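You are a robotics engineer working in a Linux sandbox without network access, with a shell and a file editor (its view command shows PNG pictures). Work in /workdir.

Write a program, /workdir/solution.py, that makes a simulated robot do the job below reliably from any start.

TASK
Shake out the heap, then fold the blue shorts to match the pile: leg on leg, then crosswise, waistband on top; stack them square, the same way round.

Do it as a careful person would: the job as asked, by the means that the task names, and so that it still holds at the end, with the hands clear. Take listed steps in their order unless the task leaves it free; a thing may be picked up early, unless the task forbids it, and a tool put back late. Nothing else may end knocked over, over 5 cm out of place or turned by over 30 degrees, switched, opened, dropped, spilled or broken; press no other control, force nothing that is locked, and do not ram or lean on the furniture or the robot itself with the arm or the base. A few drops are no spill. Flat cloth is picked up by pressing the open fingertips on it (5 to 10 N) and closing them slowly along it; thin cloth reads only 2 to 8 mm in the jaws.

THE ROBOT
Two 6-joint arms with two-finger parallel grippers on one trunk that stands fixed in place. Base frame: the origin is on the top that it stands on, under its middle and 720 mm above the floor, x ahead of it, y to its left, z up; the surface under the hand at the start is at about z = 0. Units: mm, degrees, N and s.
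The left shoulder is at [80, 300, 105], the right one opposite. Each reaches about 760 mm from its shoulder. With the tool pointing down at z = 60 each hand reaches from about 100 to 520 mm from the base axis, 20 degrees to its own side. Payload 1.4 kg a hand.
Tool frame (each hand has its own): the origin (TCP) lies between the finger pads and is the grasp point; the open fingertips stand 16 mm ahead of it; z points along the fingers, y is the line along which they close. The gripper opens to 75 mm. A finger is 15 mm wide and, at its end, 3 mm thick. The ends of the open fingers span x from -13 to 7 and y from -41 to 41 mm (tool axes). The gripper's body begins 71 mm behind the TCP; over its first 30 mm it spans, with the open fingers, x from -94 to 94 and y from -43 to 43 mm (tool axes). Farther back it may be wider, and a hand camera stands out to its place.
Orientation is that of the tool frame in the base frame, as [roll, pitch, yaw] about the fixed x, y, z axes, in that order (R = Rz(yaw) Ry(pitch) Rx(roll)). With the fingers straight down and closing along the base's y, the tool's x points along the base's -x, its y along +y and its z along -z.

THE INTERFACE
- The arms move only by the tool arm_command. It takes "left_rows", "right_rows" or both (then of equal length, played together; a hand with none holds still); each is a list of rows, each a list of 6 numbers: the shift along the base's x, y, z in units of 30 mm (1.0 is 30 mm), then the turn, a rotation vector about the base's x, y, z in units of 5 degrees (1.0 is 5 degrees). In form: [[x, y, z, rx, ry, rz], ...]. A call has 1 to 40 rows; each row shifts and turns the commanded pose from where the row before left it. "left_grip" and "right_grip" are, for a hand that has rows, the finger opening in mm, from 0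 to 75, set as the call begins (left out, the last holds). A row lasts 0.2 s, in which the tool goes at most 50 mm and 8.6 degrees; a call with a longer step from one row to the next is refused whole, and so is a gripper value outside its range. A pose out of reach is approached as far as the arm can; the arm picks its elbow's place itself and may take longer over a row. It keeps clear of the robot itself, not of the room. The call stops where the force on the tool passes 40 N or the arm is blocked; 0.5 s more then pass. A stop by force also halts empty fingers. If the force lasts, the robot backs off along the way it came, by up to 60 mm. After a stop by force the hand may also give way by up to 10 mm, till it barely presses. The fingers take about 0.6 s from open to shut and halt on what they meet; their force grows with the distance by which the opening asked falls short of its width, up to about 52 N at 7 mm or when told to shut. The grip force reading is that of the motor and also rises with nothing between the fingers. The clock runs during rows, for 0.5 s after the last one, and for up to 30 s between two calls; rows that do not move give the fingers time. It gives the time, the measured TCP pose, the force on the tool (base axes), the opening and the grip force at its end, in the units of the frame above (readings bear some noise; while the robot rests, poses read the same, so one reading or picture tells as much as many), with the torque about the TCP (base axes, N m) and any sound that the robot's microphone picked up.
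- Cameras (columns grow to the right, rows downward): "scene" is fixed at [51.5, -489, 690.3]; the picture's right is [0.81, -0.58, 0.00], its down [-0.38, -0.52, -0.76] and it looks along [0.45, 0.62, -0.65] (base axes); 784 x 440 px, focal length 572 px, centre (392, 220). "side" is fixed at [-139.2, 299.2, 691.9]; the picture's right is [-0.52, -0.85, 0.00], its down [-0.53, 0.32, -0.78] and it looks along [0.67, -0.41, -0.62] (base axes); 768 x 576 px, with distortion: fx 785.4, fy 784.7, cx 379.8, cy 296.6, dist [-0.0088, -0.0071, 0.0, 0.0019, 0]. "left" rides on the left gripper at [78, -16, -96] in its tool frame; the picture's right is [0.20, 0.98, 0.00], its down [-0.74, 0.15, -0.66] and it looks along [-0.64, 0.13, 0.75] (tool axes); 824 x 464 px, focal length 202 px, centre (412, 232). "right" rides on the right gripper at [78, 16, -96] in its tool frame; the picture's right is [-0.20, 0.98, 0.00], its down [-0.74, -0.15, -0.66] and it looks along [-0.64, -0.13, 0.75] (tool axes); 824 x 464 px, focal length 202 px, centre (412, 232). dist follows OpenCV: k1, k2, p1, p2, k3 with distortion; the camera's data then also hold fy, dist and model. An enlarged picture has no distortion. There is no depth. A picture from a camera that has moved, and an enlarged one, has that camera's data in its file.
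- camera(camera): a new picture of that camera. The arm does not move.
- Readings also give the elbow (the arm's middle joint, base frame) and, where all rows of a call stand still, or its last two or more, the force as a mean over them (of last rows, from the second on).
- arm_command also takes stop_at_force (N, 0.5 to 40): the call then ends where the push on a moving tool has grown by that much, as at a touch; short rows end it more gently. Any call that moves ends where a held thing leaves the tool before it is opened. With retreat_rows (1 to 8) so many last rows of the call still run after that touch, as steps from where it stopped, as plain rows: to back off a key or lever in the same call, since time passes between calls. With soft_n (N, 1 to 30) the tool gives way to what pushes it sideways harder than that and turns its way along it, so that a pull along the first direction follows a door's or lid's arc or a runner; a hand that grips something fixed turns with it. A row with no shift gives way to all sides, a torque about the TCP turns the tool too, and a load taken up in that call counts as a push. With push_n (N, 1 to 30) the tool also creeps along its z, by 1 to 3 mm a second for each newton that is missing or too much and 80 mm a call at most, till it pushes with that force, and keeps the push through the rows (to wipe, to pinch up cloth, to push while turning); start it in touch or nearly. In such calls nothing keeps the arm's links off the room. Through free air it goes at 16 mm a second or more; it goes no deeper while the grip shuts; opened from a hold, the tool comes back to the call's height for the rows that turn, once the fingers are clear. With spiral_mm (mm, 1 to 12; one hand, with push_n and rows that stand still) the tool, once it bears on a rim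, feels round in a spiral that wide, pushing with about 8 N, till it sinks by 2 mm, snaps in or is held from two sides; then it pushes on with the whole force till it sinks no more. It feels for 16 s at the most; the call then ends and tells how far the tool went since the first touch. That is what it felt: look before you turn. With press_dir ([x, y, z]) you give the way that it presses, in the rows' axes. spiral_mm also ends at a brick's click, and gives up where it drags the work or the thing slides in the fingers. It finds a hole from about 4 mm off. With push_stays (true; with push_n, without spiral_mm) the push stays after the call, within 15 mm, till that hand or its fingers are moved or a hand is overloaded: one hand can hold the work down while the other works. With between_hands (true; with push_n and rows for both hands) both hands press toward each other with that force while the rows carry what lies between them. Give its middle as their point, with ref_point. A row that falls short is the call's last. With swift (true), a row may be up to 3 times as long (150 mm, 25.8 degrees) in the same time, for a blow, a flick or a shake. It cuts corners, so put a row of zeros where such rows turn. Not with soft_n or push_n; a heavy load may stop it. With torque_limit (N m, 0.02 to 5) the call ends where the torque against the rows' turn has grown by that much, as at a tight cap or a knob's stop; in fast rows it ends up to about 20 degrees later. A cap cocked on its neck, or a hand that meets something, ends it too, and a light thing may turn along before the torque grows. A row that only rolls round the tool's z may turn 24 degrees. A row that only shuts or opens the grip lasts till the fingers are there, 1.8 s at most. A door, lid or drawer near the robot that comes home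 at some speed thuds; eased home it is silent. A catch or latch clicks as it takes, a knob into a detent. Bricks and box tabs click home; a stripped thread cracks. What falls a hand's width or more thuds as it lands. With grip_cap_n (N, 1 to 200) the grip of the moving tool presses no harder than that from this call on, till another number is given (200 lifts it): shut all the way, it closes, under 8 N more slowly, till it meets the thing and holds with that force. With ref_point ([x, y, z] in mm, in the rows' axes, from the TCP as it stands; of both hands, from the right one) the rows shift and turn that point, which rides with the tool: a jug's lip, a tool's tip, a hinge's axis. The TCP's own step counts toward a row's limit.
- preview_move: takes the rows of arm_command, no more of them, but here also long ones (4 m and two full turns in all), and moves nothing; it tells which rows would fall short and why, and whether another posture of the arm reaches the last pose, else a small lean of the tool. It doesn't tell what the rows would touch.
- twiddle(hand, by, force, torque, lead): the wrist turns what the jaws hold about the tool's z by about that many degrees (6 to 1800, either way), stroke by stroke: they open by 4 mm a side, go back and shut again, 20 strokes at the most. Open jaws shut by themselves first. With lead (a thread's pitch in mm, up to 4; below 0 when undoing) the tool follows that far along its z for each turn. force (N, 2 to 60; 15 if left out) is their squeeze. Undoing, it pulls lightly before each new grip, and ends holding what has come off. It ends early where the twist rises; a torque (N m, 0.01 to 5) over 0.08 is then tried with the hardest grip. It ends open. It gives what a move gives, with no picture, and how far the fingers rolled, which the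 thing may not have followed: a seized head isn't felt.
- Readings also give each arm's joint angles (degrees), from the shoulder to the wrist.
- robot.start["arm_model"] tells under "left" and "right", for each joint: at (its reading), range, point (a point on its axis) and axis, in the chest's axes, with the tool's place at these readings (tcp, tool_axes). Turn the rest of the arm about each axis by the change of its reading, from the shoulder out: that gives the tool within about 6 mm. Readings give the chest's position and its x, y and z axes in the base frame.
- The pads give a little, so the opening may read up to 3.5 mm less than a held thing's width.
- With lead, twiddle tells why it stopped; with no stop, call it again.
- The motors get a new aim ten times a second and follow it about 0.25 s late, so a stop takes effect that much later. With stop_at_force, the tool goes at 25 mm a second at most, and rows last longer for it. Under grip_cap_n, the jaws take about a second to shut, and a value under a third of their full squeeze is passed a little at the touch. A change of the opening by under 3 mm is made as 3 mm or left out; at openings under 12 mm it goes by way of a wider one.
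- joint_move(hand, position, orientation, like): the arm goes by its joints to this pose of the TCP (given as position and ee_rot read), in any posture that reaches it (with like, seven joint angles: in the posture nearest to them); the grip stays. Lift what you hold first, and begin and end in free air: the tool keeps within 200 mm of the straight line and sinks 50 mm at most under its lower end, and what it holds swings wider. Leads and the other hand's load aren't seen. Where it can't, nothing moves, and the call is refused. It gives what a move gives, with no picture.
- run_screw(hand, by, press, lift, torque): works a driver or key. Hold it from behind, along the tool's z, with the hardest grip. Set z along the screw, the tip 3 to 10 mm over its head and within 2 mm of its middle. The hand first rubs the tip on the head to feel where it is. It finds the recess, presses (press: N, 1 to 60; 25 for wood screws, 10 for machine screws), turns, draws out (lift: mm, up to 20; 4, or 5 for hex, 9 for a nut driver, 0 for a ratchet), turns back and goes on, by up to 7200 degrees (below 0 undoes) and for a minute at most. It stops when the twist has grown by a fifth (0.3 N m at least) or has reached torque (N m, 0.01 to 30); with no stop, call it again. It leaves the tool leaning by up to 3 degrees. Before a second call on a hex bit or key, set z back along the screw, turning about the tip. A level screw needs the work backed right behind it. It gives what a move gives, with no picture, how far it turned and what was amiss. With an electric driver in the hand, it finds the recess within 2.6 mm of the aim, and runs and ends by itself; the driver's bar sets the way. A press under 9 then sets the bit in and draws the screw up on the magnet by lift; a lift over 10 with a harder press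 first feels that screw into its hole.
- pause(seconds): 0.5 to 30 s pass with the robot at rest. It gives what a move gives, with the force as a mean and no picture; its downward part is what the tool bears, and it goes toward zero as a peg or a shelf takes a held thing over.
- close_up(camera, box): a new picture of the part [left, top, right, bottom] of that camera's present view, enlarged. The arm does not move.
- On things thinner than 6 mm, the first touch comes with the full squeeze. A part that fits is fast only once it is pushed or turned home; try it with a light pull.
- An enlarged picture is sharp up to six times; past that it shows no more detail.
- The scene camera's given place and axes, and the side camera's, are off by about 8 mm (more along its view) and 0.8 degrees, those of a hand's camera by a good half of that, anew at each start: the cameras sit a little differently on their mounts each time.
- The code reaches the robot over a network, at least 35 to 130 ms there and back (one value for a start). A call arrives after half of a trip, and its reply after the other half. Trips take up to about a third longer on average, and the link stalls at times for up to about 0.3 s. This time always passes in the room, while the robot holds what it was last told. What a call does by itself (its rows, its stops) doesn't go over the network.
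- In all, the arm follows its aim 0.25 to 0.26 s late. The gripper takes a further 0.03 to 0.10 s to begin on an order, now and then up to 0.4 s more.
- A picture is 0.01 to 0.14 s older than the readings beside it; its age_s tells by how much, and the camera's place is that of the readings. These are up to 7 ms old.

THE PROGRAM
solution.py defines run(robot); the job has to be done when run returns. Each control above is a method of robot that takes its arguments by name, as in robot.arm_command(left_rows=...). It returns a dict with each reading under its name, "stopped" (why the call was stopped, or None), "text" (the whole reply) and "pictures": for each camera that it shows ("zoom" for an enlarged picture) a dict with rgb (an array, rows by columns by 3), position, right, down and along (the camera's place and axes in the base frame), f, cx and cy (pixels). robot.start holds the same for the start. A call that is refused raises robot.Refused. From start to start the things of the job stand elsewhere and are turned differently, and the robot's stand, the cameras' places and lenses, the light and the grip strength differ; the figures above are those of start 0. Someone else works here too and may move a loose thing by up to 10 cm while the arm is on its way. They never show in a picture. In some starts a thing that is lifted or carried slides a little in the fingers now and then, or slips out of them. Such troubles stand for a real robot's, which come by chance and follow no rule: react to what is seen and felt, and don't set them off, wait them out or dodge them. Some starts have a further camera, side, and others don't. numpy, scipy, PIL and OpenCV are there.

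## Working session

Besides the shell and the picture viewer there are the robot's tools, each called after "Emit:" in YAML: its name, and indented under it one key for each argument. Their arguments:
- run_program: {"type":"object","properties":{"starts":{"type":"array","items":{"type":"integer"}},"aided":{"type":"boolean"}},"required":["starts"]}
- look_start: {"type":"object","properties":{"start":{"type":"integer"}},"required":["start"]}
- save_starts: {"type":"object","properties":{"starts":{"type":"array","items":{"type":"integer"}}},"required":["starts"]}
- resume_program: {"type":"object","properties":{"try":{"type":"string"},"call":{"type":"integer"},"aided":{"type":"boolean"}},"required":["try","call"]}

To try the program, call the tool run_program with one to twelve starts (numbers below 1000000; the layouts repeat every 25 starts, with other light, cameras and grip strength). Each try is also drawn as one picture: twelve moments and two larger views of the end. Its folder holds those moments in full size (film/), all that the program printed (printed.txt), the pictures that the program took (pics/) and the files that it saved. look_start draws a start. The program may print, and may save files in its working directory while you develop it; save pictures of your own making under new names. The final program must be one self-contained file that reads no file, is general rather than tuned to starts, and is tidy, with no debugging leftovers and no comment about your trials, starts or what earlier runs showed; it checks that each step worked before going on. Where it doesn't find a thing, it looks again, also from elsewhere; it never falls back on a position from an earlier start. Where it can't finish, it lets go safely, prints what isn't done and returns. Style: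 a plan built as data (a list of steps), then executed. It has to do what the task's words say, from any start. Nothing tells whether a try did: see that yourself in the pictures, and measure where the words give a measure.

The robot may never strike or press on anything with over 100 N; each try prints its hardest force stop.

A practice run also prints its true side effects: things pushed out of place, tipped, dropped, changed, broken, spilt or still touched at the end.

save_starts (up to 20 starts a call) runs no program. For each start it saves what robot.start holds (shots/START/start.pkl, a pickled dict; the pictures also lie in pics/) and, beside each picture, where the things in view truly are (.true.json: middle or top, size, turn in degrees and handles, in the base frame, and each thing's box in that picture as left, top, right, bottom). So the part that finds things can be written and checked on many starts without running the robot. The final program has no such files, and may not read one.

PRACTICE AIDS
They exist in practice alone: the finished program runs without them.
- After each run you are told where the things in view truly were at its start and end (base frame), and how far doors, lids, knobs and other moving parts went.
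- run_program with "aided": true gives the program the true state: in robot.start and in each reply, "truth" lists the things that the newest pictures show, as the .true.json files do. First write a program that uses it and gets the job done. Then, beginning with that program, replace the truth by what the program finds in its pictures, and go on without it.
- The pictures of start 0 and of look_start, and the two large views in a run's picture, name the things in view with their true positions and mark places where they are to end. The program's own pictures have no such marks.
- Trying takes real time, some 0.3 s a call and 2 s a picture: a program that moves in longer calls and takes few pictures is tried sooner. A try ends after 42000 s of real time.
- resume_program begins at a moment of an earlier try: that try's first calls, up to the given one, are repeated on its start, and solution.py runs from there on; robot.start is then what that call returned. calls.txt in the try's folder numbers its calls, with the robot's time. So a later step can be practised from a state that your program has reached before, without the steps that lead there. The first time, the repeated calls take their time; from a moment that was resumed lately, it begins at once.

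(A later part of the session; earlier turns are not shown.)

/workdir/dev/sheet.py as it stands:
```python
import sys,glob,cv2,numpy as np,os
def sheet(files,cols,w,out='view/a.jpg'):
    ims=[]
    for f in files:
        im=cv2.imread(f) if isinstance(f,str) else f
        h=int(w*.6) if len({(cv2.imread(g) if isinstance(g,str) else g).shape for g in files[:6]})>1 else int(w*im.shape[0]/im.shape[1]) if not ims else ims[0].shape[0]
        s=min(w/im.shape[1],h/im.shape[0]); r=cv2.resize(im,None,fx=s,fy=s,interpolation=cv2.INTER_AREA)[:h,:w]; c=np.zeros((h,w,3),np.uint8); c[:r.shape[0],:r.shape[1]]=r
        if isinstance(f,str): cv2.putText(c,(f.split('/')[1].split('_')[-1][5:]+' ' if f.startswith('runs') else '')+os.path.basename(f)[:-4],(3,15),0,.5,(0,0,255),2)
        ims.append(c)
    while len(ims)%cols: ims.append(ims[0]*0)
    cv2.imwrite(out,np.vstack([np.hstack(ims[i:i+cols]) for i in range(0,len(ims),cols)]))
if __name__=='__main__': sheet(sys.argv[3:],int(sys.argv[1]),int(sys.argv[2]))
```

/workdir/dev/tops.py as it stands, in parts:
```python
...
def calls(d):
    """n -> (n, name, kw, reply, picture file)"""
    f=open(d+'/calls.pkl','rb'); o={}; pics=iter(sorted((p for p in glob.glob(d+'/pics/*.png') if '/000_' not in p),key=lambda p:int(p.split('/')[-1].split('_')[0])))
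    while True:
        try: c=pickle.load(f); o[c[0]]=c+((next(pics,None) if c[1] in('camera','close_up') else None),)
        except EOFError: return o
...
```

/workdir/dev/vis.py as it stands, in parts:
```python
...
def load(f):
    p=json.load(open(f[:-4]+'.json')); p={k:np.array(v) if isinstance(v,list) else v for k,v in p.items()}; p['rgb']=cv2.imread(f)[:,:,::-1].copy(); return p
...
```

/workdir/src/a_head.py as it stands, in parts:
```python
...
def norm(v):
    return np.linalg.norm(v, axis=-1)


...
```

```bash
cd /workdir && cat src/c_pics.py src/d_cal.py src/e_eyes.py
```

```text
# ---------------------------------------------------------------------------- pictures

def blueness(rgb):
    rgb = rgb.astype(np.float32) + 8
    return np.log(2 * rgb[..., 2] / (rgb[..., 0] + rgb[..., 1]))


def blurred(layer, cells):
    return cv2.GaussianBlur(layer.astype(np.float32), (0, 0), cells)


def disc(radius):
    size = 2 * int(round(radius)) + 1
    return cv2.getStructuringElement(cv2.MORPH_ELLIPSE, (size, size))


def grown(mask, radius):
    """A mask grown by so many cells, or shrunk if they are fewer than none."""
    change = cv2.dilate if radius > 0 else cv2.erode
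    return change(mask.astype(np.uint8), disc(abs(radius))) > 0


class Grid:
    """Square cells on the table around a middle; rows run along the heading given."""

    def __init__(self, middle, half, cell, angle=0.0):
        self.middle, self.cell = np.asarray(middle, float)[:2], cell
        self.axes = np.array([along(angle), along(angle + 90)])
        self.half = (np.ones(2) * half / cell).astype(int)
        self.shape = tuple(2 * self.half + 1)
        self.points = self.place(np.stack(np.indices(self.shape), -1))

    def place(self, cells):
        return self.middle + (cells - self.half) * self.cell @ self.axes

    def cells(self, points):
        return (np.asarray(points)[..., :2] - self.middle) @ self.axes.T / self.cell + self.half

    def raised(self, z):
        return np.dstack([self.points, np.zeros(self.shape) + z])

    def read(self, layer, points):
        cells = np.clip(np.rint(self.cells(points)).astype(int), 0, 2 * self.half)
        return layer[cells[..., 0], cells[..., 1]]

    def outline(self, mask):
        """Points 2 mm apart, anticlockwise round the largest patch."""
        found, _ = cv2.findContours(mask.astype(np.uint8), cv2.RETR_EXTERNAL, cv2.CHAIN_APPROX_NONE)
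        line = self.place(max(found, key=cv2.contourArea)[:, 0, ::-1])
        line = (np.roll(line, 1, 0) + 2 * line + np.roll(line, -1, 0)) / 4
        way = np.r_[0, np.cumsum(norm(np.diff(line, axis=0)))]
        return np.stack([np.interp(np.arange(0, way[-1], 2), way, v) for v in line.T], 1)


class Picture:
    """A picture from a hand's camera, with that camera's place, axes (as columns) and lens."""

    def __init__(self, data, h, q, home):
        self.h, self.q, self.home = h, q, home
        self.rgb = np.ascontiguousarray(data["rgb"], np.uint8)
        self.place = np.array(data["position"], float)
        self.axes = np.array([data["right"], data["down"], data["along"]], float).T
        self.focus, self.centre = data["f"], np.array([data["cx"], data["cy"]], float)
        blue, red = blueness(self.rgb[::4, ::4]).ravel(), self.rgb[::4, ::4, 0].ravel()
        warm = blue <= max(-0.12, blue.min())
        wood = warm & (red >= np.percentile(red[warm], 75))
        self.wood_blue, self.wood_red = np.median(blue[wood]), np.median(red[wood])
        tips, axes, balls = skeleton(q)
        self.mount = (self.place - tips[h]) @ axes[h], axes[h].T @ self.axes
        self.errors = np.zeros(12)
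        self.clear = np.ones(self.rgb.shape[:2], np.uint8)  # 0 where an arm is in the way
        for ball in [*balls[h, :4], *balls[1 - h, :9]]:
            depth = (ball - self.place) @ self.axes[:, 2]
            if depth > 80:
                middle = tuple(int(v) for v in self.pixels(ball))
                cv2.circle(self.clear, middle, int(self.focus * 55 / depth), 0, -1)

    def camera(self, errors):
        """The camera's place and axes, given the errors of six joints, its seat and its turn."""
        tips, axes, _ = Body(self.home, errors[..., None, :6])(self.q)
        tip, tool = tips[..., self.h, :], axes[..., self.h, :, :]
        turn = Rotation.from_rotvec(errors[..., 9:], degrees=True).as_matrix()
        seat = (tool * (self.mount[0] + errors[..., None, 6:9])).sum(-1)
        return tip + seat, tool @ turn @ self.mount[1]

    def corrected(self, errors):
        self.errors, (self.place, self.axes) = errors, self.camera(errors)
        return self

    def pixels(self, points):
        seen = (points - self.place) @ self.axes
        return self.centre + self.focus * seen[..., :2] / np.maximum(seen[..., 2:], 1e-2)

    def rays(self, pixels):
        """Directions in the camera's own axes."""
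        flat = (pixels - self.centre) / self.focus
        return unit(np.concatenate([flat, np.ones_like(flat[..., :1])], -1))

    def sample(self, points):
        """The colours in which points appear, and which of them are in view."""
        uv = self.pixels(points).astype(np.float32)
        inside = cv2.remap(self.clear, uv, None, cv2.INTER_NEAREST) > 0
        return cv2.remap(self.rgb, uv, None, cv2.INTER_LINEAR, None, cv2.BORDER_REPLICATE), inside

    def sort(self, points):
        """1 where points appear on blue cloth, -1 where on wood, 0 where hidden or unseen."""
        rgb, inside = self.sample(points)
        rgb = cv2.GaussianBlur(rgb, (0, 0), 0.7)
        blue = blueness(rgb) - self.wood_blue
        cloth = grown(grown(blue > 0.43, -1), 2) & (blue > 0.3)
        wood = grown((blue < 0.15) & (rgb[..., 0] > 0.42 * self.wood_red), 1) & ~cloth
        return (1.0 * cloth - wood).astype(np.float32) * inside

    def lines(self, points):
        """How much a raster of points, 1 mm apart, looks like thin dark lines on the cloth."""
        shade = blurred(np.log(self.sample(points)[0][..., 1:].sum(-1) + 10), 1)
        dark = cv2.morphologyEx(shade, cv2.MORPH_BLACKHAT, disc(4))
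        return np.minimum(dark, 0.1) * grown(self.sort(points) > 0, -3)


class View:
    """Cloth at one height, as from above: it is where no picture shows wood."""

    def __init__(self, grid, pictures, z=3.0, barred=False):
        self.grid, self.pictures, self.z = grid, pictures, z
        self.open = ~(np.zeros(grid.shape, bool) | barred)
        votes = np.array([picture.sort(grid.raised(z)) for picture in pictures])
        self.sorts = np.where(votes.min(0) < 0, -1, votes.max(0)).astype(np.float32)
        blue = grown(grown((self.sorts > 0) & self.open, -2), 2)
        count, labels, stats, _ = cv2.connectedComponentsWithStats(blue.astype(np.uint8))
        if count < 2 or stats[1:, 4].max() * grid.cell ** 2 < 8000:
            raise Trouble("no blue cloth is in view")
        self.cloth = grown(labels == 1 + stats[1:, 4].argmax(), 2) & (self.sorts > 0)
        self.points = grid.points[self.cloth]
        self.area = len(self.points) * grid.cell ** 2
        self.outline = grid.outline(self.cloth)

    def corners(self):
        """Tip, outward direction and angle of each corner of the outline."""
        line = self.outline
        before, after = (unit(np.roll(line, k, 0) - line) for k in (11, -11))
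        angles = (heading(before) - heading(after)) % 360
        sharpest = np.min([np.roll(angles, k) for k in range(-9, 10)], 0)
        free = self.grid.read(grown(self.sorts < 0, 5), line)
        return [(line[i], along(heading(after[i]) + angles[i] / 2 + 180), angles[i])
                for i in np.flatnonzero((angles <= sharpest) & (angles < 135) & free)]

    def lines(self, grid):
        return np.max([picture.lines(grid.raised(self.z)) for picture in self.pictures], 0)

    def creases(self, points):
        """How strongly the cloth's colour changes at these points, as at an edge or a fold."""
        low, high = points.reshape(-1, 2).min(0), points.reshape(-1, 2).max(0)
        fine = Grid((low + high) / 2, (high - low) / 2 + 10, 1.0)
        layers = []
        for picture in self.pictures:
            rgb, seen = picture.sample(fine.raised(self.z))
            shade = blurred(np.log(rgb[..., 1:].sum(-1) + 10), 1)
            change = cv2.morphologyEx(shade, cv2.MORPH_GRADIENT, disc(2))
            layers.append(change * grown(seen, -4))
        return fine.read(np.max(layers, 0), points)


# ---------------------------------------------------------------------------- truing the cameras

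GRIPPER_OUTLINE = np.array([[345, 180], [480, 180], [625, 300], [560, 464], [265, 464], [200, 300]])
# The likely errors of a hand's camera: those that last, and those of a single picture.
LASTING = np.array([0.5, 0.25, 0.25, 2.1, 1.4, 2.7, 1.2, 1.2, 1.5, 0.3, 0.3, 0.3])
PASSING = np.array([0.19, 0.2, 0.05, 0.05, 0.38, 0.2, 1.0, 1.0, 1.0, 0.08, 0.08, 0.08])


class Landmarks:
    """Features of a picture: as marks on the table top, and as directions into the room."""

    TABLE = Grid((250, -150), (550, 750), 2.0).raised(0)
    AROUND, ABOVE = np.meshgrid(np.arange(-180, 180, 0.25), np.radians(np.arange(-55, 35, 0.25)))
    ROOM = 1e6 * np.dstack([along(AROUND), np.tan(ABOVE)])

    def __init__(self, picture):
        self.picture = picture
        self.grey = cv2.GaussianBlur(np.log(picture.rgb @ np.float32([0.5, 0.3, 0.2]) + 20),
                                     (0, 0), 0.7)
        free = cv2.fillPoly(np.ones(self.grey.shape, np.uint8), [GRIPPER_OUTLINE], 0)
        cloth = grown(blurred(blueness(picture.rgb), 2) - picture.wood_blue > 0.43, 2)
        self.kinds = [self.find(self.TABLE, free & ~cloth), self.find(self.ROOM, free)]

    def find(self, points, free):
        uv = self.picture.pixels(points).astype(np.float32)
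        free = cv2.erode(cv2.remap(free, uv, None, cv2.INTER_NEAREST), np.ones((15, 15)))
        x, y, width, height = cv2.boundingRect(free)
        if min(width, height) < 30:
            return None
        uv, free = uv[y:y + height, x:x + width], free[y:y + height, x:x + width]
        flat = cv2.remap(self.grey, uv, None, cv2.INTER_LINEAR, None, cv2.BORDER_REPLICATE)
        flat -= cv2.GaussianBlur(flat, (0, 0), 12)
        flat /= np.sqrt(cv2.GaussianBlur(flat * flat, (0, 0), 12)) + 0.02
        flat = np.clip(128 + 60 * flat, 0, 255).astype(np.uint8)
        sift = cv2.SIFT_create(1200, contrastThreshold=0.02, edgeThreshold=12)
        keys = list({key.pt: key for key in sift.detect(flat, free)}.values())
        if len(keys) < 10:
            return None
        for key in keys:
            key.angle = 0
        keys, looks = sift.compute(flat, keys)
        spots = np.float32([key.pt for key in keys])
        rays = self.picture.rays(cv2.remap(uv, spots[None], None, cv2.INTER_LINEAR)[0])
        return spots + np.float32([x, y]), unit(np.sqrt(looks)).astype(np.float32), rays

    def shared(self, other, kind):
        """Pairs of rays, one of each camera, that go to the same feature."""
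        a, b = self.kinds[kind], other.kinds[kind]
        if a is None or b is None:
            return np.zeros((0, 2, 3))
        unlike = 2 - 2 * a[1] @ b[1].T
        unlike[cdist(a[0], b[0]) > (75, 100)[kind]] = 0.9
        match, (best, second) = unlike.argmin(1), np.partition(unlike, 1, axis=1)[:, :2].T
        good = (unlike.argmin(0)[match] == np.arange(len(match))) & (best < 0.6 * second)
        good = np.flatnonzero(good & (best < 0.2))
        good = good[np.argsort(best[good])[:80]]
        return np.stack([a[2][good], b[2][match[good]]], 1)


def true_up(loose, fixed=(), lasting=0.0):
    """Moves the loose pictures' cameras till all agree; gives each hand's lasting errors."""
    marks, pictures = [*loose, *fixed], [mark.picture for mark in loose]
    pairs = [(i, j) for i in range(len(loose)) for j in range(i + 1, len(marks))]
    ties = []
    for kind in (0, 1):
        rays = [marks[i].shared(marks[j], kind) for i, j in pairs]
        ties.append((np.repeat(pairs, [len(r) for r in rays], axis=0), np.concatenate(rays)))

    def gaps(moved=0, *camera):
        places = np.array([mark.picture.place for mark in marks])
        axes = np.array([mark.picture.axes for mark in marks])
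        if camera:
            places[moved], axes[moved] = camera
        (eye, ray), (far_eye, far_ray) = [
            (places[who], np.einsum("nkij,nkj->nki", axes[who], rays)) for who, rays in ties]
        depth = -eye[..., 2] / np.minimum(ray[..., 2], -0.05)
        hits = (eye + ray * depth[..., None])[..., :2]
        planes = np.cross(far_eye[:, :1] - far_eye[:, 1:], far_ray)
        skew = (planes[:, 0] * far_ray[:, 1]).sum(1) / (norm(planes).mean(1) + 10)
        return np.vstack([(hits[:, 0] - hits[:, 1]) / (0.005 * norm(depth))[:, None],
                          np.outer(skew / 0.003, [1, 0])])

    owners = np.eye(2)[:, [picture.h for picture in pictures]]
    effect = np.vstack([np.kron(owners, lasting * np.eye(12)),
                        np.kron(np.eye(len(loose)), np.diag(PASSING))])
    x = np.zeros(len(effect))
    for scale in (25, 20, 14, 10, 7, 5, 3, 2, 2, 1.4, 1, 1):
        gap = gaps()
        weight = 1 / (1 + (gap ** 2).sum(1, keepdims=True) / scale ** 2)
        slope = effect @ [((gaps(i, *camera) - gap) * weight).ravel() / 1e-3
                          for i, picture in enumerate(pictures)
                          for camera in zip(*picture.camera(picture.errors + 1e-3 * np.eye(12)))]
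        pull = slope @ (gap * weight).ravel() + x
        step = -np.linalg.solve(slope @ slope.T + np.eye(len(x)), pull)
        x += step
        for picture, change in zip(pictures, (step @ effect).reshape(-1, 12)):
            picture.corrected(picture.errors + change)
    return lasting * x[:24].reshape(2, 12)


# The ends of the left hand's open fingers in its pictures, as pixels from their tips.
FINGER_ENDS = np.array([[[-1, 0], [1, 0], [2, 8], [-1, 26], [-22, 26]],
                        [[-1, 0], [1, 0], [18, 26], [-8, 26], [-6, 10]]])


def mount_error(pictures):
    """How far a hand's camera sits from its given place (tool axes), judged by the fingertips."""
    last, h = pictures[-1], pictures[-1].h
    light = np.log(np.max([picture.rgb.max(-1) for picture in pictures], 0) + np.float32(40))
    tips, axes, _ = skeleton(last.q)
    ends = tips[h] + np.array([[5, -39.4, 0], [5, 39.4, 0]]) @ axes[h].T
    across, gaps = [], []
    for end, shape in zip(ends, FINGER_ENDS[::-1] * [-1, 1] if h else FINGER_ENDS):
        wedge = cv2.fillPoly(np.ones((36, 49), np.float32), [np.int32(shape + [24, 9])], 0)
        u, v = np.rint(last.pixels(end)).astype(int)
        likeness = cv2.matchTemplate(light[v - 34:v + 52, u - 49:u + 50], wedge,
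                                     cv2.TM_CCOEFF_NORMED, mask=np.float32(grown(wedge == 0, 4)))
        _, best, _, spot = cv2.minMaxLoc(np.nan_to_num(likeness, posinf=0))
        ray = last.axes @ last.rays(np.add(spot, (u - 25, v - 25)))
        across.append((np.eye(3) - np.outer(ray, ray)) * (best > 0.6))
        gaps.append(across[-1] @ (end - last.place))
    return np.linalg.solve(sum(across) + 0.05 * np.eye(3), sum(gaps)) @ axes[h]


# ---------------------------------------------------------------------------- looking

# Postures from which the hands' cameras look down on the table; the first sees its middle best.
LOOKS = np.array([[[-24, -21, 53, 83, -4, -87], [-26, 5, 61, 82, -54, 93]],
                  [[26, 5, 61, 82, 54, -93], [24, -21, 53, 83, 4, 87]],
                  [[66, -17, 90, 83, 36, -108], [-70, -10, 80, 83, -36, 105]]], float)


class Eyes:
    """Takes pictures, and brings them all into one frame."""

    def __init__(self, robot, arms):
        self.robot, self.arms, self.marks, self.errors = robot, arms, [], np.zeros((2, 12))

    def take(self, h):
        data = self.robot.camera(camera=HANDS[h])["pictures"][HANDS[h]]
        picture = Picture(data, h, self.arms.measured(), self.arms.body.home)
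        return picture.corrected(self.errors[h].copy())

    def enlarged(self, picture, points):
        """A sharper picture of these points, from a camera that has not moved since."""
        uv, size = picture.pixels(points), np.array(picture.rgb.shape[1::-1])
        low = np.clip(uv.min(0) - 15, 0, size - 60)
        high = np.clip(uv.max(0) + 15, low + 60, size)
        data = self.robot.close_up(camera=HANDS[picture.h], box=[int(v) for v in (*low, *high)])
        large = Picture(data["pictures"]["zoom"], picture.h, picture.q, picture.home)
        large.place, large.axes, large.wood_blue = picture.place, picture.axes, picture.wood_blue
        return large

    def pose(self, looks, hands):
        goal = self.arms.q.copy()
        goal[list(hands)] = looks[list(hands)]
        self.arms.travel(goal, dict.fromkeys(hands, 75))
        self.arms.wait()
        return [self.take(h) for h in hands]

    def survey(self):
        pictures = [picture for looks in LOOKS[::-1] for picture in self.pose(looks, (0, 1))]
        self.errors[:, 6:9] = [mount_error(pictures[h::2]) for h in (0, 1)]
        self.marks = [Landmarks(p.corrected(self.errors[p.h].copy())) for p in pictures]
        self.errors += true_up(self.marks, lasting=LASTING)
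        self.arms.planner.body = Body(self.arms.body.home, self.errors[:, :6])
        return pictures

    def look(self, looks, hands=(0, 1)):
        pictures = self.pose(looks, hands)
        true_up([Landmarks(picture) for picture in pictures], self.marks)
        return pictures


def bared(picture, view, point):
    """The area around a point where a view had cloth and a newer picture shows wood."""
    grid = view.grid
    inside = grown(view.cloth, -7) & (norm(grid.points - point) < 180)
    cv2.fillPoly(picture.clear, [GRIPPER_OUTLINE], 0)
    return (picture.sort(grid.raised(view.z))[inside] < 0).sum() * grid.cell ** 2
```

```bash
cd /workdir && cat src/f_shapes.py; cat dev/spy.py dev/mock2.py dev/sum.sh; ls dev runs | head -150 | tr '\n' ' '
```

```text
# ---------------------------------------------------------------------------- the shorts' shapes

WAIST = 370.0  # the width of the flat waistband
# Outlines from the middle of the waistband: along the centre fold, then to the left of it.
HALVED = np.array([[0, 0], [290, 0], [470, 40], [470, 285], [275, 268], [45, 192], [0, 190]])
FOLDED = np.array([[0, 0], [268, 0], [268, 266], [70, 286], [70, 205], [45, 192], [0, 190]])
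MIDDLE = np.array([136, 145])  # of the folded shorts


@dataclass
class Frame:
    origin: np.ndarray
    angle: float

    def place(self, local):
        return self.origin + np.asarray(local) @ along(self.angle + np.array([0, 90]))

    def local(self, points):
        return (points[..., :2] - self.origin) @ along(self.angle + np.array([0, 90])).T


def filled(grid, polygon):
    cells = np.rint(grid.cells(polygon)[:, ::-1] * 16).astype(np.int32)
    return cv2.fillPoly(np.zeros(grid.shape, np.uint8), [cells], 1, shift=4) > 0


def fit(view, shape, angles=range(0, 360, 30)):
    """The frame that lays a shape on the cloth of a view, and the share that they overlap."""
    moments = cv2.moments(np.float32(shape))
    middle = np.array([moments["m10"], moments["m01"]]) / moments["m00"]
    sides = np.roll(shape, -1, 0) - shape
    normals, fits = along(heading(sides) - 90), []
    outline = view.outline[view.grid.read(grown(view.open, -3), view.outline)]
    for angle in angles:
        frame = Frame(view.points.mean(0) - Frame(0, angle).place(middle), angle)
        for scale in (60, 40, 30, 20, 15, 10, 7, 5, 5, 5):
            line = frame.local(outline[::3])
            t = np.clip(((line[:, None] - shape) * sides).sum(-1) / norm(sides) ** 2, 0, 1)
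            gaps = norm(line[:, None] - shape - t[..., None] * sides)
            normal, weight = normals[gaps.argmin(1)], 1 / (1 + (gaps.min(1) / scale) ** 2)
            off = ((line - shape[gaps.argmin(1)]) * normal).sum(1)
            slope = np.c_[normal, line[:, 0] * normal[:, 1] - line[:, 1] * normal[:, 0]]
            step = np.linalg.lstsq(slope * weight[:, None], off * weight, rcond=None)[0]
            frame = Frame(frame.place(step[:2]), wrap(frame.angle + np.degrees(step[2])))
        mask = filled(view.grid, frame.place(shape)) & view.open
        fits.append((frame, (mask & view.cloth).sum() / (mask | view.cloth).sum()))
    return max(fits, key=lambda pair: pair[1])


def depths(line):
    """How far inside its hull each point of an outline lies."""
    hull = cv2.convexHull(np.float32(line))
    return np.array([cv2.pointPolygonTest(hull, tuple(p), True) for p in line])


def heap_holds(view):
    """The corner that juts farthest out of a heap, and the tip of the next pleat on its left.

    Each is given as a point of the outline and the direction out of the heap there.
    """
    depth, found = depths(view.outline), []
    for tip, outward, _ in view.corners():
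        order = (norm(view.outline - tip).argmin() - np.arange(len(depth))) % len(depth)
        notches = depth[order] - depth[order[0]]
        pleat = view.outline[np.roll(order, -notches[:35].argmax())]
        bulge = pleat[:50] @ along(heading(pleat[50] - pleat[0]) + 90)
        edge = pleat[:50][bulge > bulge.max() - 2].mean(0)
        forth = along(heading(pleat[47] - pleat[34]) + 90)
        found.append((min(notches[:35].max(), notches[-35:].max()), (tip, outward), (edge, forth)))
    if not found:
        raise Trouble("the heap shows no corner")
    return max(found, key=lambda holds: holds[0])[1:]


def waistband(view):
    """For each point of the outline, how clearly the waistband's two seams run along inside it."""
    line = view.outline
    tangents = heading(np.roll(line, -8, 0) - np.roll(line, 8, 0))[::3, None] + [-12, -6, 0, 6, 12]
    depth, aside = np.mgrid[2:62, -16:17:2][..., None]
    patches = (line[::3, None, None, None] + depth * along(tangents + 90)[:, :, None, None]
               + aside * along(tangents)[:, :, None, None])
    points = np.insert(patches, 2, 10, axis=-1).reshape(len(tangents), -1, 3)
    clearness = 0
    for picture in view.pictures:
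        rgb, seen = picture.sample(points)
        shade = np.log(rgb[..., 1:].sum(-1) + 10).reshape(patches.shape[:-1]).mean(-1)
        blue = seen & (blueness(rgb) - picture.wood_blue > 0.3)
        blue = blue.reshape(patches.shape[:-1]).all(-1)
        outer, inner = shade[..., :-6], shade[..., 6:]
        seam = np.minimum(outer, inner) - shade[..., 3:-3] - 0.3 * abs(outer - inner)
        faint = np.max([(seam * blue[..., :-6])[..., k:k - 22] for k in range(8)], 0)
        clearness = np.maximum(clearness, np.minimum(seam[..., 22:], 2 * faint).max((1, 2)))
    smooth = np.median([np.roll(clearness, k) for k in range(-2, 3)], 0)
    return np.repeat(smooth, 3)[:len(line)]


def waistband_ends(view, near):
    """Both ends of the waistband as far as it shows, best near a point; and the way it runs there.

    Seen from outside the cloth, the first is its left end, and it runs to the right.
    """
    line = view.outline
    found = np.flatnonzero(waistband(view) > 0.025)
    if len(found) < 15:
        raise Trouble("the waistband does not show")
    gaps = np.diff(found, append=found[0] + len(line))
    found = np.unwrap(np.roll(found, -1 - gaps.argmax()), period=len(line)).astype(int)
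    found = found[0] + (found - found[0]) % len(line)
    pieces = np.split(found, 1 + np.flatnonzero(np.diff(found) > 7))
    found = np.concatenate([p for p in pieces if 4 * len(p) > max(map(len, pieces))])
    stretches = np.split(found, 1 + np.flatnonzero(np.diff(found) > 30))
    best = max(stretches, key=lambda s: 4 * len(s) - norm(line[s % len(line)] - near).min())
    ends = []
    for last, way in ((best[0], -1), (best[-1], 1)):
        beyond = line[(last + way * np.arange(-20, 22)) % len(line)]
        outward = heading(beyond[18] - beyond[0])
        tip = beyond[15:][(beyond[15:] @ along(outward - 50 * way)).argmax()]
        ends.append((tip, outward + 90 * (1 - way)))
    return ends


def waist_corners(view, frame):
    """The left and the right end of the waistband, in a frame along the legs."""
    line = frame.local(view.outline)
    line = line[line[:, 0] < line[:, 0].min() + 75]
    return frame.place(line[(line @ [[-1, -1], [1.35, -0.9]]).argmax(0)])


def waist_middle(view, left, right):
    """The middle of the waistband's edge.

    As far as an end of the waistband may be tucked in, the centre seam tells where its middle is.
    """
    waist = Frame((left + right) / 2, heading(left - right) - 90)
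    line = waist.local(view.outline)
    line = line[line[:, 0] < 70]
    sides = np.arange(-70, 71)
    edge = np.c_[line[abs(line[:, 1:] - sides).argmin(0), 0], sides]
    grid = Grid(waist.place([90, 0]), 100, 1.0, waist.angle)
    ways = np.arange(8, 80, 2)[:, None, None] * along(np.arange(-12, 13)) + [42, 0]
    seams = grid.read(view.lines(grid), waist.place(edge[:, None, None] + ways))
    clearness = np.percentile(seams, 30, axis=1).max(1)
    best = (np.sqrt(clearness) / (1 + (sides / 50) ** 2)).argmax()
    tucked = max(0, int(WAIST - norm(left - right)) // 2)
    return waist.place(edge[np.clip(best, 70 - tucked, 70 + tucked)])


def inner_hem_corners(view, frame, join):
    """The left and the right leg's corner at the gap between them, in a frame along the legs.

    Where no gap shows, both are the end of the clearest crease near the side that join gives.
    """
    line = frame.local(view.outline)
    hems = (line[:, 0] > 280) & (abs(line[:, 1]) < 80)
    if not hems.any():
        raise Trouble("the legs do not lie out")
    gap = np.roll(line, -(depths(line) * hems).argmax(), 0)
    left, right = gap[:120], gap[-120:]
    left, right = left[(left @ [1, -0.8]).argmax()], right[(right @ [1, 0.8]).argmax()]
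    if min(left[0], right[0]) > gap[0, 0] + 60:
        return left, right
    ends = line[hems]
    ways = np.arange(10, 80, 2)[:, None, None] * along(np.arange(156, 205, 2))
    seams = view.creases(frame.place(ends[:, None, None] + ways))
    clearness = np.percentile(seams, 35, axis=1).max(1) / (1 + ((ends[:, 1] - join) / 40) ** 2)
    return (ends[clearness.argmax()],) * 2


import time,pickle,os,numpy as np,builtins
np.set_printoptions(suppress=True,precision=1,linewidth=200)
def log(*a):
    with open('log.txt','a') as f: builtins.print(*a,file=f)
def start_no():
    try: return int(os.getcwd().split('start')[-1].split('_')[0])
    except ValueError: return int(os.environ.get('START',0))
class Spy:
    """logs every call; keeps the newest truth"""
    def __init__(s,robot):
        s.r=robot; s.start=robot.start; s.Refused=robot.Refused; s.n=0; s.t0=time.time(); s.truth={}; s.keep(robot.start); s.c0=time.process_time(); s.rec=open('calls.pkl','wb'); s.dump('start',{},robot.start)
    def dump(s,name,kw,r): pickle.dump((s.n,name,kw,{k:v for k,v in r.items() if k!='pictures'}),s.rec); s.rec.flush()
    def keep(s,r):
        for t in r.get('truth') or []:
            if not(t['name']=='folded shorts' and t['centre'][2]<25): s.truth[t['name']]=t
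    def __getattr__(s,name):
        def call(**kw):
            cpu=time.process_time()-s.c0
            r=getattr(s.r,name)(**kw); s.n+=1; s.keep(r); s.dump(name,kw,r)
            head=f"#{s.n} t={r.get('time_s')} real={time.time()-s.t0:.0f} cpu={cpu:.2f}"
            if name in('camera','close_up'):
                log(head,name,*kw.values(),*[(np.array(t['own_corners']+[t['neck']]).astype(int).tolist(),t['lies_open'],t['top_z']) for t in r.get('truth') or [] if t['name']=='blue shorts' and 'neck' in t])
            else:
                extra=[l for l in r['text'].split('\n') if l and not l.startswith(('time_s','left_','right_','chest','left joints','right joints'))]
                log(head,len(kw.get('left_rows',[])),{k:v for k,v in kw.items() if 'rows' not in k} or '',*[f"{h[0].upper()}{np.array(r[h+'_position']).round()} F{np.array(r[h+'_wrist_force']).round()} w{r[h+'_grip_width']}/{r[h+'_gripper_force']:.0f}" for h in('left','right')],'n%s'%np.int32(s.truth.get('blue shorts',{}).get('neck',[])),'STOP '+str(r['stopped']) if r['stopped'] else '',*extra)
            s.c0=time.process_time()
            return r
        return call
# kinematic dry run with drawn cloth
import sys,os; sys.path.insert(0,'/workdir/dev'); sys.path.insert(0,'/workdir')
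from mock import *; import exp,core; from core import *; from data import saved
os.environ['START']=sys.argv[1]; os.makedirs('/tmp/mock',exist_ok=True); os.chdir('/tmp/mock'); open('log.txt','w')
m=Mock(int(sys.argv[1])%25)
class Fake:
    def __init__(s,P): s.P=np.array(P,float); s.place=np.zeros(3); s.axes=np.eye(3)
    def sort(s,pts): return 2*filled(s.g,s.P).astype(np.float32)-1
    def lines(s,pts): return np.zeros(pts.shape[:2])+.1
def fake(e,P): f=Fake(P); f.g=e.grid; return View(e.grid,[f])
def survey(s):
    t=s.r.truth['folded shorts']; s.pile=Frame(Frame(np.array(t['centre'][:2]),t['yaw']-90).place([-136,-145]),t['yaw']-90); c=s.pile.place([136,145])
    s.arms.planner.bumps[2:]=[(c,180,45)]; s.desk=Frame(np.array([0,np.clip(c[1]+410,-40,175)]),0); s.grid=Grid(s.desk.place([400,0]),(340,360),2.); s.arms.travel(LOOKS[0])
    oc=s.oc(); F=Frame(oc[3][:2],heading(oc[2]-oc[3])); s.view=fake(s,F.place([[-50,0],[150,20],[150,-200],[-80,-200]]))
    core.heap_holds=lambda v:((F.place([-13,2]),along(F.angle+111)),(F.place([69,23]),along(F.angle+68)))
def look(s):
    z1=s.arms.tips()[1,2]; t=s.arms.tips()[:,:2]; s.arms.travel(LOOKS[0],{0:75,1:75}); f=Frame(t.mean(0),heading(t[0]-t[1])-90); T=s.r.truth['blue shorts']
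    pair=s.arms.q is not None and z1>200
    if pair: f=s.f
    s.f=f; G=6 if pair else 22
    if abs(f.angle)<5:
        T['own_corners']=[list(p)+[0] for p in f.place([[300,-250],[300,250],[0,180],[0,-180]])]; T['neck']=list(f.origin)+[0]; L=300
        s.view=fake(s,f.place([[-10,-175],[L,-250],[L,-G],[L-100,0],[L,G],[L,250],[-10,175]]))
    else: s.view=fake(s,Frame(t[0]+[20,25],-80).place(HALVED))
exp.Exp.survey=survey; exp.Exp.look=look; exp.Exp.draw=lambda *a:0; core.bared=lambda *a:0; [setattr(t,'action',a) for t,a in((PLAN[0],survey),(PLAN[-1],lambda j:j.arms.travel(LOOKS[1])))]; exp.waistband_ends=lambda v,n:[(p,-90) for p in waist_corners(v,Frame(np.zeros(2),0))]; exp.Exp.end=lambda s:s.view
def resume(s,run,start):
    survey(s); s.view=saved(run,start,os.environ.get('VIEW','half'))[0]; s.grid=s.view.grid
exp.Exp.resume=resume
_span=Hands.span; Hands.span=lambda s:min(_span(s),365)
import solution; solution.run(m)
for d in runs/$1_*; do printf "${d##*start} "; sed 's/array//g; s/  */ /g; s/\.0\b//g; s/, /,/g; s/\[ /[/g' $d/log.txt | grep -E "^($2)" | cut -c1-200 | sed "s/'//g" | tr '\n' '|'; echo; done
dev: __pycache__ ba.py ba2.py build.py cal1.py cal2.py calcmp.py core.py data.py dr.py ed.py ends.py exp.py hem.py hov.py ipinch.py joff.py kin.py last.py lg.sh looksearch.py m.py m2.py mi.py mk.sh mock.py mock2.py pv.py res.sh rig.py sag.py sheet.py smoke.py spy.py sum.sh survey.py survey2.py t.py tops.py vis.py vs.py wb.py we.py wrapper.py  runs: 003_start0 004_start13 004_start22 004_start25 005_start15 005_start25 006_start10 006_start12 006_start14 006_start15 006_start16 006_start20 006_start25 006_start3 006_start30 006_start33 006_start5 006_start9 007_start10 008_start23 009_start0 009_start1 009_start2 010_start10 010_start11 010_start12 010_start20 010_start23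 010_start25 010_start3 010_start33 010_start4 010_start5 010_start6 010_start9 011_start10 011_start11 011_start12 011_start20 011_start23 011_start25 011_start3 011_start33 011_start4 011_start5 011_start6 011_start9 012_start1 012_start10 012_start11 012_start20 012_start21 012_start23 012_start25 012_start4 012_start5 012_start6 012_start7 012_start9 013_start1 013_start10 013_start11 013_start20 013_start21 013_start23 013_start25 013_start4 013_start5 013_start6 013_start7 013_start9 014_start102 014_start103 014_start108 014_start110 014_start112 014_start114 014_start115 014_start116 014_start117 014_start118 014_start119 014_start124 015_start125 015_start129 015_start130 015_start131 015_start132 015_start134 015_start135 015_start136 015_start140 015_start142 015_start145 015_start148 016_start130 017_start130 018_start130 019_start150 019_start151 019_start153 019_start154 019_start157 
```

```bash
cd /workdir && sh dev/sum.sh 035 "placed|edges|end|pat" | cut -c1-700; ls runs/035_start*/ | head -40; cat dev/vs.py
```

```text
300 placed 10 [[247,229],[234,32]] [72. 67.]|edges [-12. -13.] [284. 291.] [-11. -11. 15. 9.]|end [[91,283,63],[121,279,44],[11,172,78],[9,181,55],[3,4,54]] quad [[285,262],[93,291],[3,4],[255,-5]] 86|pat 312.1|pat 15.3|patted [56. 254.]|end [[91,283,63],[121,279,44],[10,173,75],[13,182,49],[3,4,54]] quad [[285,262],[93,291],[3,4],[255,-5]] 86|
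301 placed 10 [[241,225],[230,39]] [70. 66.]|edges [-6. -5.] [278. 281.] [-4. 3. 8. -3.]|end [[57,264,44],[116,257,45],[3,177,60],[11,189,51],[12,9,53]] quad [[269,251],[58,278],[7,6],[271,6]] 91|pat 4.7|patted [58. 56.]|pat 15.9|patted [59. 262.]|end [[56,264,43],[116,257,45],[1,176,54],[7,194,47],[12,9,53]] quad [[280,245],[57,278],[7,6],[271,0]] 77|
302 placed 10 [[250,230],[226,41]] [69. 66.]|edges [-8. -15.] [280. 301.] [-8. -7. 13. 18.]|end [[90,295,44],[115,266,44],[11,168,76],[45,144,43],[8,14,58]] quad [[92,307],[8,6],[242,-5],[281,254]] 89|pat 54.5|patted [56. 51.]|pat 25.5|patted [59. 247.]|end [[89,295,44],[115,266,44],[10,170,67],[46,144,43],[8,14,58]] quad [[91,306],[8,7],[267,10],[281,257]] 77|
303 placed 10 [[246,224],[232,35]] [71. 66.]|edges [-0. -23.] [286. 293.] [2. -12. 16. 9.]|end [[88,284,45],[150,244,49],[21,140,81],[1,164,62],[16,-10,59]] quad [[84,292],[10,-11],[252,-13],[272,246]] 93|pat 228.6|pat 22|patted [49. 257.]|end [[88,284,45],[150,244,49],[21,140,80],[2,164,60],[16,-9,59]] quad [[84,292],[10,-11],[252,-13],[272,246]] 92|
304 placed 10 [[238,213],[227,38]] [76. 67.]|edges [-12. -13.] [284. 285.] [-4. -7. 14. -12.]|end [[63,246,48],[115,272,52],[15,202,55],[37,191,44],[1,29,58]] quad [[58,251],[1,29],[236,-9],[284,245]] 91|pat 5554.9|pat 31.1|patted [60. 258.]|end [[63,246,48],[115,272,52],[15,203,48],[38,191,44],[1,29,58]] quad [[58,251],[1,29],[236,-9],[285,245]] 90|
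306 placed 10 [[244,224],[229,43]] [71. 67.]|edges [-12. -13.] [284. 281.] [-3. -5. 13. -9.]|end [[90,276,59],[132,255,44],[17,191,74],[-3,171,61],[-1,20,70]] quad [[287,247],[96,283],[-4,17],[240,-4]] 92|pat 3591.3|pat 2757.5|end [[90,276,59],[132,255,44],[17,191,74],[-3,171,61],[-1,20,70]] quad [[287,247],[96,283],[-4,17],[240,-4]] 92|
313 
316 placed 10 [[239,219],[228,26]] [67. 69.]|edges [-6. -21.] [270. 289.] [-5. -19. 1. 6.]|end [[33,203,53],[102,285,48],[-3,165,58],[30,141,53],[5,-7,70]] quad [[268,257],[103,287],[6,-10],[248,-15]] 88|pat 60.2|patted [58. 54.]|pat 19.8|patted [54. 266.]|end [[34,203,53],[102,285,48],[-3,166,52],[30,143,49],[5,-6,71]] quad [[267,259],[103,287],[5,-9],[252,-18]] 82|
318 placed 10 [[240,233],[229,33]] [62. 68.]|edges [-8. -11.] [272. 287.] [-2. -4. 3. -0.]|end [[89,255,43],[147,249,44],[2,160,64],[50,146,43],[1,-3,54]] quad [[262,260],[73,273],[4,-7],[259,-4]] 87|pat 8.5|patted [56. 55.]|pat 21.1|patted [58. 267.]|end [[89,255,43],[146,249,44],[-1,161,55],[50,146,43],[0,-1,54]] quad [[274,254],[73,273],[3,-5],[262,-8]] 77|
321 placed 20 [[245,212],[225,35]] [64. 66.]|edges [-4. -19.] [272. 287.] [-5. -7. 4. 5.]|end [[70,253,43],[127,263,44],[16,161,83],[55,177,43],[2,11,49]] quad [[65,266],[4,3],[248,-3],[274,248]] 98|pat 7.9|patted [56. 56.]|pat 15.6|patted [62. 264.]|end [[66,253,43],[127,263,44],[11,165,66],[53,173,43],[2,11,49]] quad [[62,267],[5,3],[252,-4],[278,250]] 77|
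338 
346 placed 10 [[245,214],[228,32]] [63. 65.]|edges [-4. -17.] [274. 275.] [-2. -7. 4. -8.]|end [[59,261,43],[98,260,44],[11,175,76],[45,153,43],[8,13,58]] quad [[261,259],[64,273],[8,1],[243,-11]] 90|pat 8.2|patted [57. 55.]|pat 15.9|patted [61. 263.]|end [[55,257,44],[98,260,44],[6,173,47],[48,151,44],[8,13,58]] quad [[260,260],[58,270],[8,0],[246,-10]] 79|
runs/035_start300/:
calls.pkl
calls.txt
film
film.png
log.txt
pics
printed.txt
solution.py
v00_heap.jpg
v00_heap.pkl
v01_first.jpg
v01_first.pkl
v02_pair.jpg
v02_pair.pkl
v03_MI.jpg
v03_MI.pkl
v04_half.jpg
v04_half.pkl
v05_end.jpg
v05_end.pkl
v06_end.jpg
v06_end.pkl

runs/035_start301/:
calls.pkl
calls.txt
film
film.png
log.txt
pics
printed.txt
solution.py
v00_heap.jpg
v00_heap.pkl
v01_first.jpg
v01_first.pkl
v02_MI.jpg
v02_MI.pkl
v03_half.jpg
# vs.py RUN cols width name[,name] [starts...] : sheet of the program's drawn views
import sys,glob,os; sys.path.insert(0,'/workdir/dev')
from sheet import *
run,cols,w,names=sys.argv[1:5]; ds=[f'runs/{run}_start{s}' for s in sys.argv[5:]] or sorted(glob.glob(f'runs/{run}_*'),key=lambda d:int(d.split('start')[1].split('_')[0]))
if os.path.exists('view/a.jpg'): os.remove('view/a.jpg')
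sheet([cv2.resize(cv2.imread(f),(361,341)) if int(w)<=361 else cv2.imread(f) for d in ds for f in sorted(glob.glob(d+'/v*.jpg')) if any(n in f.split('/')[-1] for n in names.split(','))],int(cols),int(w))
```

```bash
cd /workdir && python3 dev/vs.py 035 6 300 end 301 302 316 318 321 346 && ls -la view/a.jpg
```

```text
-rw-r--r-- 1 agent agent 292086 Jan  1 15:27 view/a.jpg
```

View /workdir/view/a.jpg

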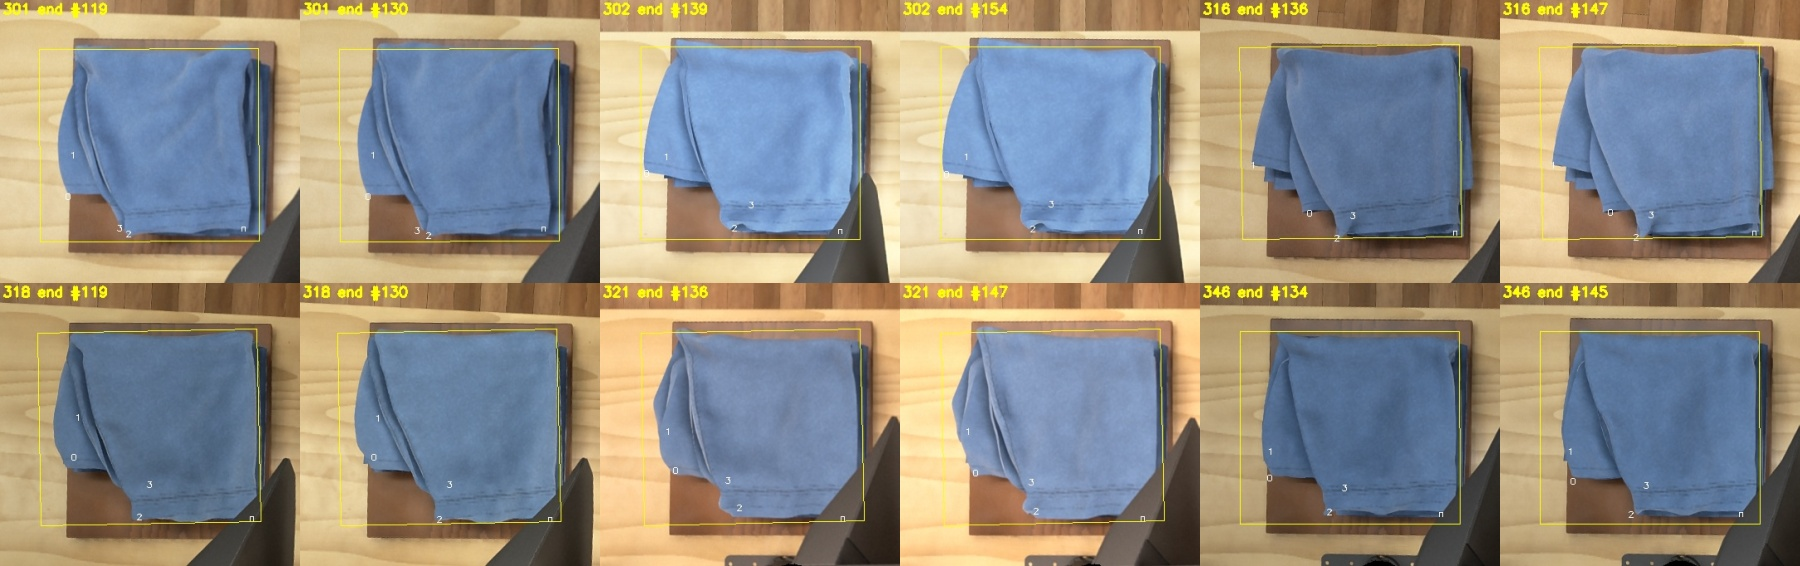

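```bash
cd /workdir && python3 - <<'E'
import pickle,json
for s in (301,302,318):
    f=open(f'runs/035_start{s}/calls.pkl','rb'); T={}
    try:
        while 1:
            n,name,kw,r=pickle.load(f)
            for t in r.get('truth') or []: T[(t['name'],t.get('centre',[0,0,0])[2]<25)]=t
    except EOFError: pass
    for k,t in T.items():
        if s==301 or 'shorts' in k[0]: print(s,json.dumps({a:b for a,b in t.items() if a not in('box','boxes')})[:700])
E
ls runs/035_start301/film; cat runs/035_start301/printed.txt
```

```text
301 {"name": "blue shorts", "centre": [347.0, -259.0, 53.0], "corners": [[475.0, -136.0, 49.0], [251.0, -110.0, 46.0], [210.0, -383.0, 54.0], [474.0, -381.0, 65.0]], "top_z": 77.0, "own_corners": [[251.0, -124.0, 43.0], [311.0, -129.0, 45.0], [198.0, -214.0, 54.0], [204.0, -196.0, 47.0]], "lies_open": 0.29, "neck": [214.0, -380.0, 53.0]}
301 {"name": "folded shorts", "centre": [329.0, -240.0, 34.0], "size": [317.0, 278.0, 16.0], "yaw": 92.0, "tilt": 0, "foot_top_z": [26.0, 42.0]}
301 {"name": "folded shorts", "centre": [348.0, -238.0, 18.0], "size": [317.0, 278.0, 16.0], "yaw": 90.0, "tilt": 0, "foot_top_z": [7.0, 28.0]}
301 {"name": "clothes board", "centre": [333.0, -244.0, 5.0], "size": [330.0, 350.0, 10.0], "yaw": 91.0, "tilt": 0, "foot_top_z": [0.0, 10.0]}
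301 {"name": "clay pot", "centre": [350.0, -680.0, 43.0], "size": [268.0, 218.0, 86.0], "yaw": 90.0, "tilt": 0, "foot_top_z": [0.0, 86.0]}
301 {"name": "table gas stove", "centre": [-20.0, -620.0, 50.0], "size": [340.0, 270.0, 100.0], "yaw": -90.0, "tilt": 0, "foot_top_z": [0.0, 100.0]}
301 {"name": "blue shorts", "centre": [301.0, 208.0, 12.0], "corners": [[304.0, 412.0, 7.0], [127.0, 365.0, 12.0], [235.0, -8.0, 9.0], [502.0, 24.0, 2.0]], "top_z": 63.0, "own_corners": [[490.0, 19.0, 4.0], [479.0, 52.0, 14.0], [292.0, 416.0, 17.0], [301.0, 412.0, 15.0]], "lies_open": 0.42, "neck": [132.0, 354.0, 12.0]}
302 {"name": "blue shorts", "centre": [375.0, -299.0, 53.0], "corners": [[314.0, -122.0, 50.0], [231.0, -421.0, 54.0], [490.0, -418.0, 57.0], [504.0, -171.0, 52.0]], "top_z": 77.0, "own_corners": [[312.0, -133.0, 44.0], [338.0, -162.0, 44.0], [233.0, -258.0, 67.0], [269.0, -284.0, 43.0]], "lies_open": 0.29, "neck": [231.0, -414.0, 58.0]}
302 {"name": "folded shorts", "centre": [357.0, -284.0, 34.0], "size": [317.0, 278.0, 16.0], "yaw": 90.0, "tilt": 0, "foot_top_z": [26.0, 42.0]}
302 {"name": "folded shorts", "centre": [376.0, -281.0, 18.0], "size": [317.0, 278.0, 16.0], "yaw": 88.0, "tilt": 0, "foot_top_z": [7.0, 28.0]}
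302 {"name": "blue shorts", "centre": [362.0, 143.0, 12.0], "corners": [[382.0, 340.0, 17.0], [212.0, 325.0, 14.0], [282.0, -60.0, 2.0], [546.0, -44.0, 1.0]], "top_z": 60.0, "own_corners": [[538.0, -47.0, 10.0], [525.0, -37.0, 23.0], [372.0, 345.0, 13.0], [343.0, 289.0, 1.0]], "lies_open": 0.41, "neck": [215.0, 312.0, 12.0]}
318 {"name": "blue shorts", "centre": [364.0, -294.0, 54.0], "corners": [[486.0, -157.0, 53.0], [284.0, -148.0, 44.0], [228.0, -429.0, 55.0], [487.0, -419.0, 56.0]], "top_z": 77.0, "own_corners": [[301.0, -165.0, 43.0], [358.0, -168.0, 44.0], [216.0, -264.0, 55.0], [267.0, -276.0, 43.0]], "lies_open": 0.29, "neck": [225.0, -425.0, 54.0]}
318 {"name": "folded shorts", "centre": [349.0, -272.0, 34.0], "size": [317.0, 278.0, 16.0], "yaw": 94.0, "tilt": 0, "foot_top_z": [26.0, 42.0]}
318 {"name": "folded shorts", "centre": [368.0, -271.0, 18.0], "size": [317.0, 278.0, 16.0], "yaw": 91.0, "tilt": 0, "foot_top_z": [7.0, 28.0]}
318 {"name": "blue shorts", "centre": [310.0, 185.0, 17.0], "corners": [[308.0, 388.0, 13.0], [146.0, 339.0, 17.0], [246.0, -19.0, 2.0], [508.0, 12.0, 1.0]], "top_z": 77.0, "own_corners": [[501.0, 10.0, 12.0], [478.0, 29.0, 31.0], [307.0, 386.0, 2.0], [283.0, 274.0, 1.0]], "lies_open": 0.4, "neck": [151.0, 345.0, 19.0]}
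00_0s.png
01_19s.png
02_31s.png
03_54s.png
04_76s.png
05_93s.png
06_107s.png
07_129s.png
08_155s.png
09_185s.png
10_200s.png
11_237s.png
The shorts lie folded on the pile.
```

```bash
cd /workdir && python3 - <<'E'
import pickle,glob,numpy as np
np.set_printoptions(suppress=True,precision=1,linewidth=200)
D=[];LO=[]
for p in sorted(glob.glob('runs/0[23]*/calls.pkl')):
    f=open(p,'rb')
    try:
        while 1:
            n,name,kw,r=pickle.load(f)
            for t in r.get('truth') or []:
                if t['name']=='blue shorts' and 'neck' in t and name=='camera':
                    c=np.array(t['own_corners']+[t['neck']]); D.append(np.linalg.norm(c[:,None]-c,axis=-1)); LO.append((t['lies_open'],t['top_z']))
    except Exception: pass
D=np.array(D);LO=np.array(LO);print(len(D))
for q in (90,97,99.5,100): print(q);print(np.percentile(D,q,axis=0))
print(np.percentile(LO[:,0],[50,90,99,100]))
i=np.argsort(-LO[:,0])[:12:2]
for k in i: print(LO[k],D[k][0],D[k][1],D[k][2,3])
E
ls shots | head -30 | tr '\n' ' '
```

```text
2180
90
[[  0.  424.  540.1 445.4 519.6]
 [424.    0.  463.8 531.1 512. ]
 [540.1 463.8   0.  346.2 172.3]
 [445.4 531.1 346.2   0.  184. ]
 [519.6 512.  172.3 184.    0. ]]
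97
[[  0.  482.9 572.5 475.6 535.3]
 [482.9   0.  472.4 565.4 525.7]
 [572.5 472.4   0.  356.2 178. ]
 [475.6 565.4 356.2   0.  190.1]
 [535.3 525.7 178.  190.1   0. ]]
99.5
[[  0.  518.  605.8 479.9 544.7]
 [518.    0.  479.  592.  533.7]
 [605.8 479.    0.  364.5 187. ]
 [479.9 592.  364.5   0.  195.3]
 [544.7 533.7 187.  195.3   0. ]]
100
[[  0.  553.  629.  482.8 550.6]
 [553.    0.  481.4 620.2 534.7]
 [629.  481.4   0.  370.1 196.6]
 [482.8 620.2 370.1   0.  196.9]
 [550.6 534.7 196.6 196.9   0. ]]
[0.5 0.7 0.8 0.9]
[ 0.9 45. ] [  0.  496.2 614.  459.  524.8] [496.2   0.  461.8 618.4 522. ] 338.09022464425084
[ 0.8 58. ] [  0.  493.7 535.  354.7 423.1] [493.7   0.  446.  620.2 517.9] 356.2976283951382
[ 0.8 53. ] [  0.  479.2 598.6 416.  494.9] [479.2   0.  409.3 573.5 478.7] 362.0511013655393
[ 0.8 36. ] [  0.  416.4 566.7 413.8 473.8] [416.4   0.  386.8 531.5 433.1] 340.41298447620943
[ 0.8 56. ] [  0.  432.6 568.7 406.8 474. ] [432.6   0.  414.9 558.2 475.7] 344.0261617958727
[ 0.8 34. ] [  0.  436.1 604.1 436.8 499.2] [436.1   0.  378.8 519.1 433.9] 347.6276743874112
0 1 10 11 12 13 14 15 16 17 18 19 2 20 21 22 23 24 25 26 27 28 29 3 30 31 32 33 34 35 
```

```bash
cd /workdir && python3 -c "
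import cv2
a=cv2.imread('runs/035_start301/film.png'); print(a.shape)
b=cv2.imread('start0/pics/000_scene.png'); c=cv2.imread('start0/pics/000_side.png'); print(b.shape,c.shape)
import numpy as np
cv2.imwrite('view/b.jpg',a[a.shape[0]*55//100:])
"
```

```text
(1000, 1280, 3)
(440, 784, 3) (576, 768, 3)
```

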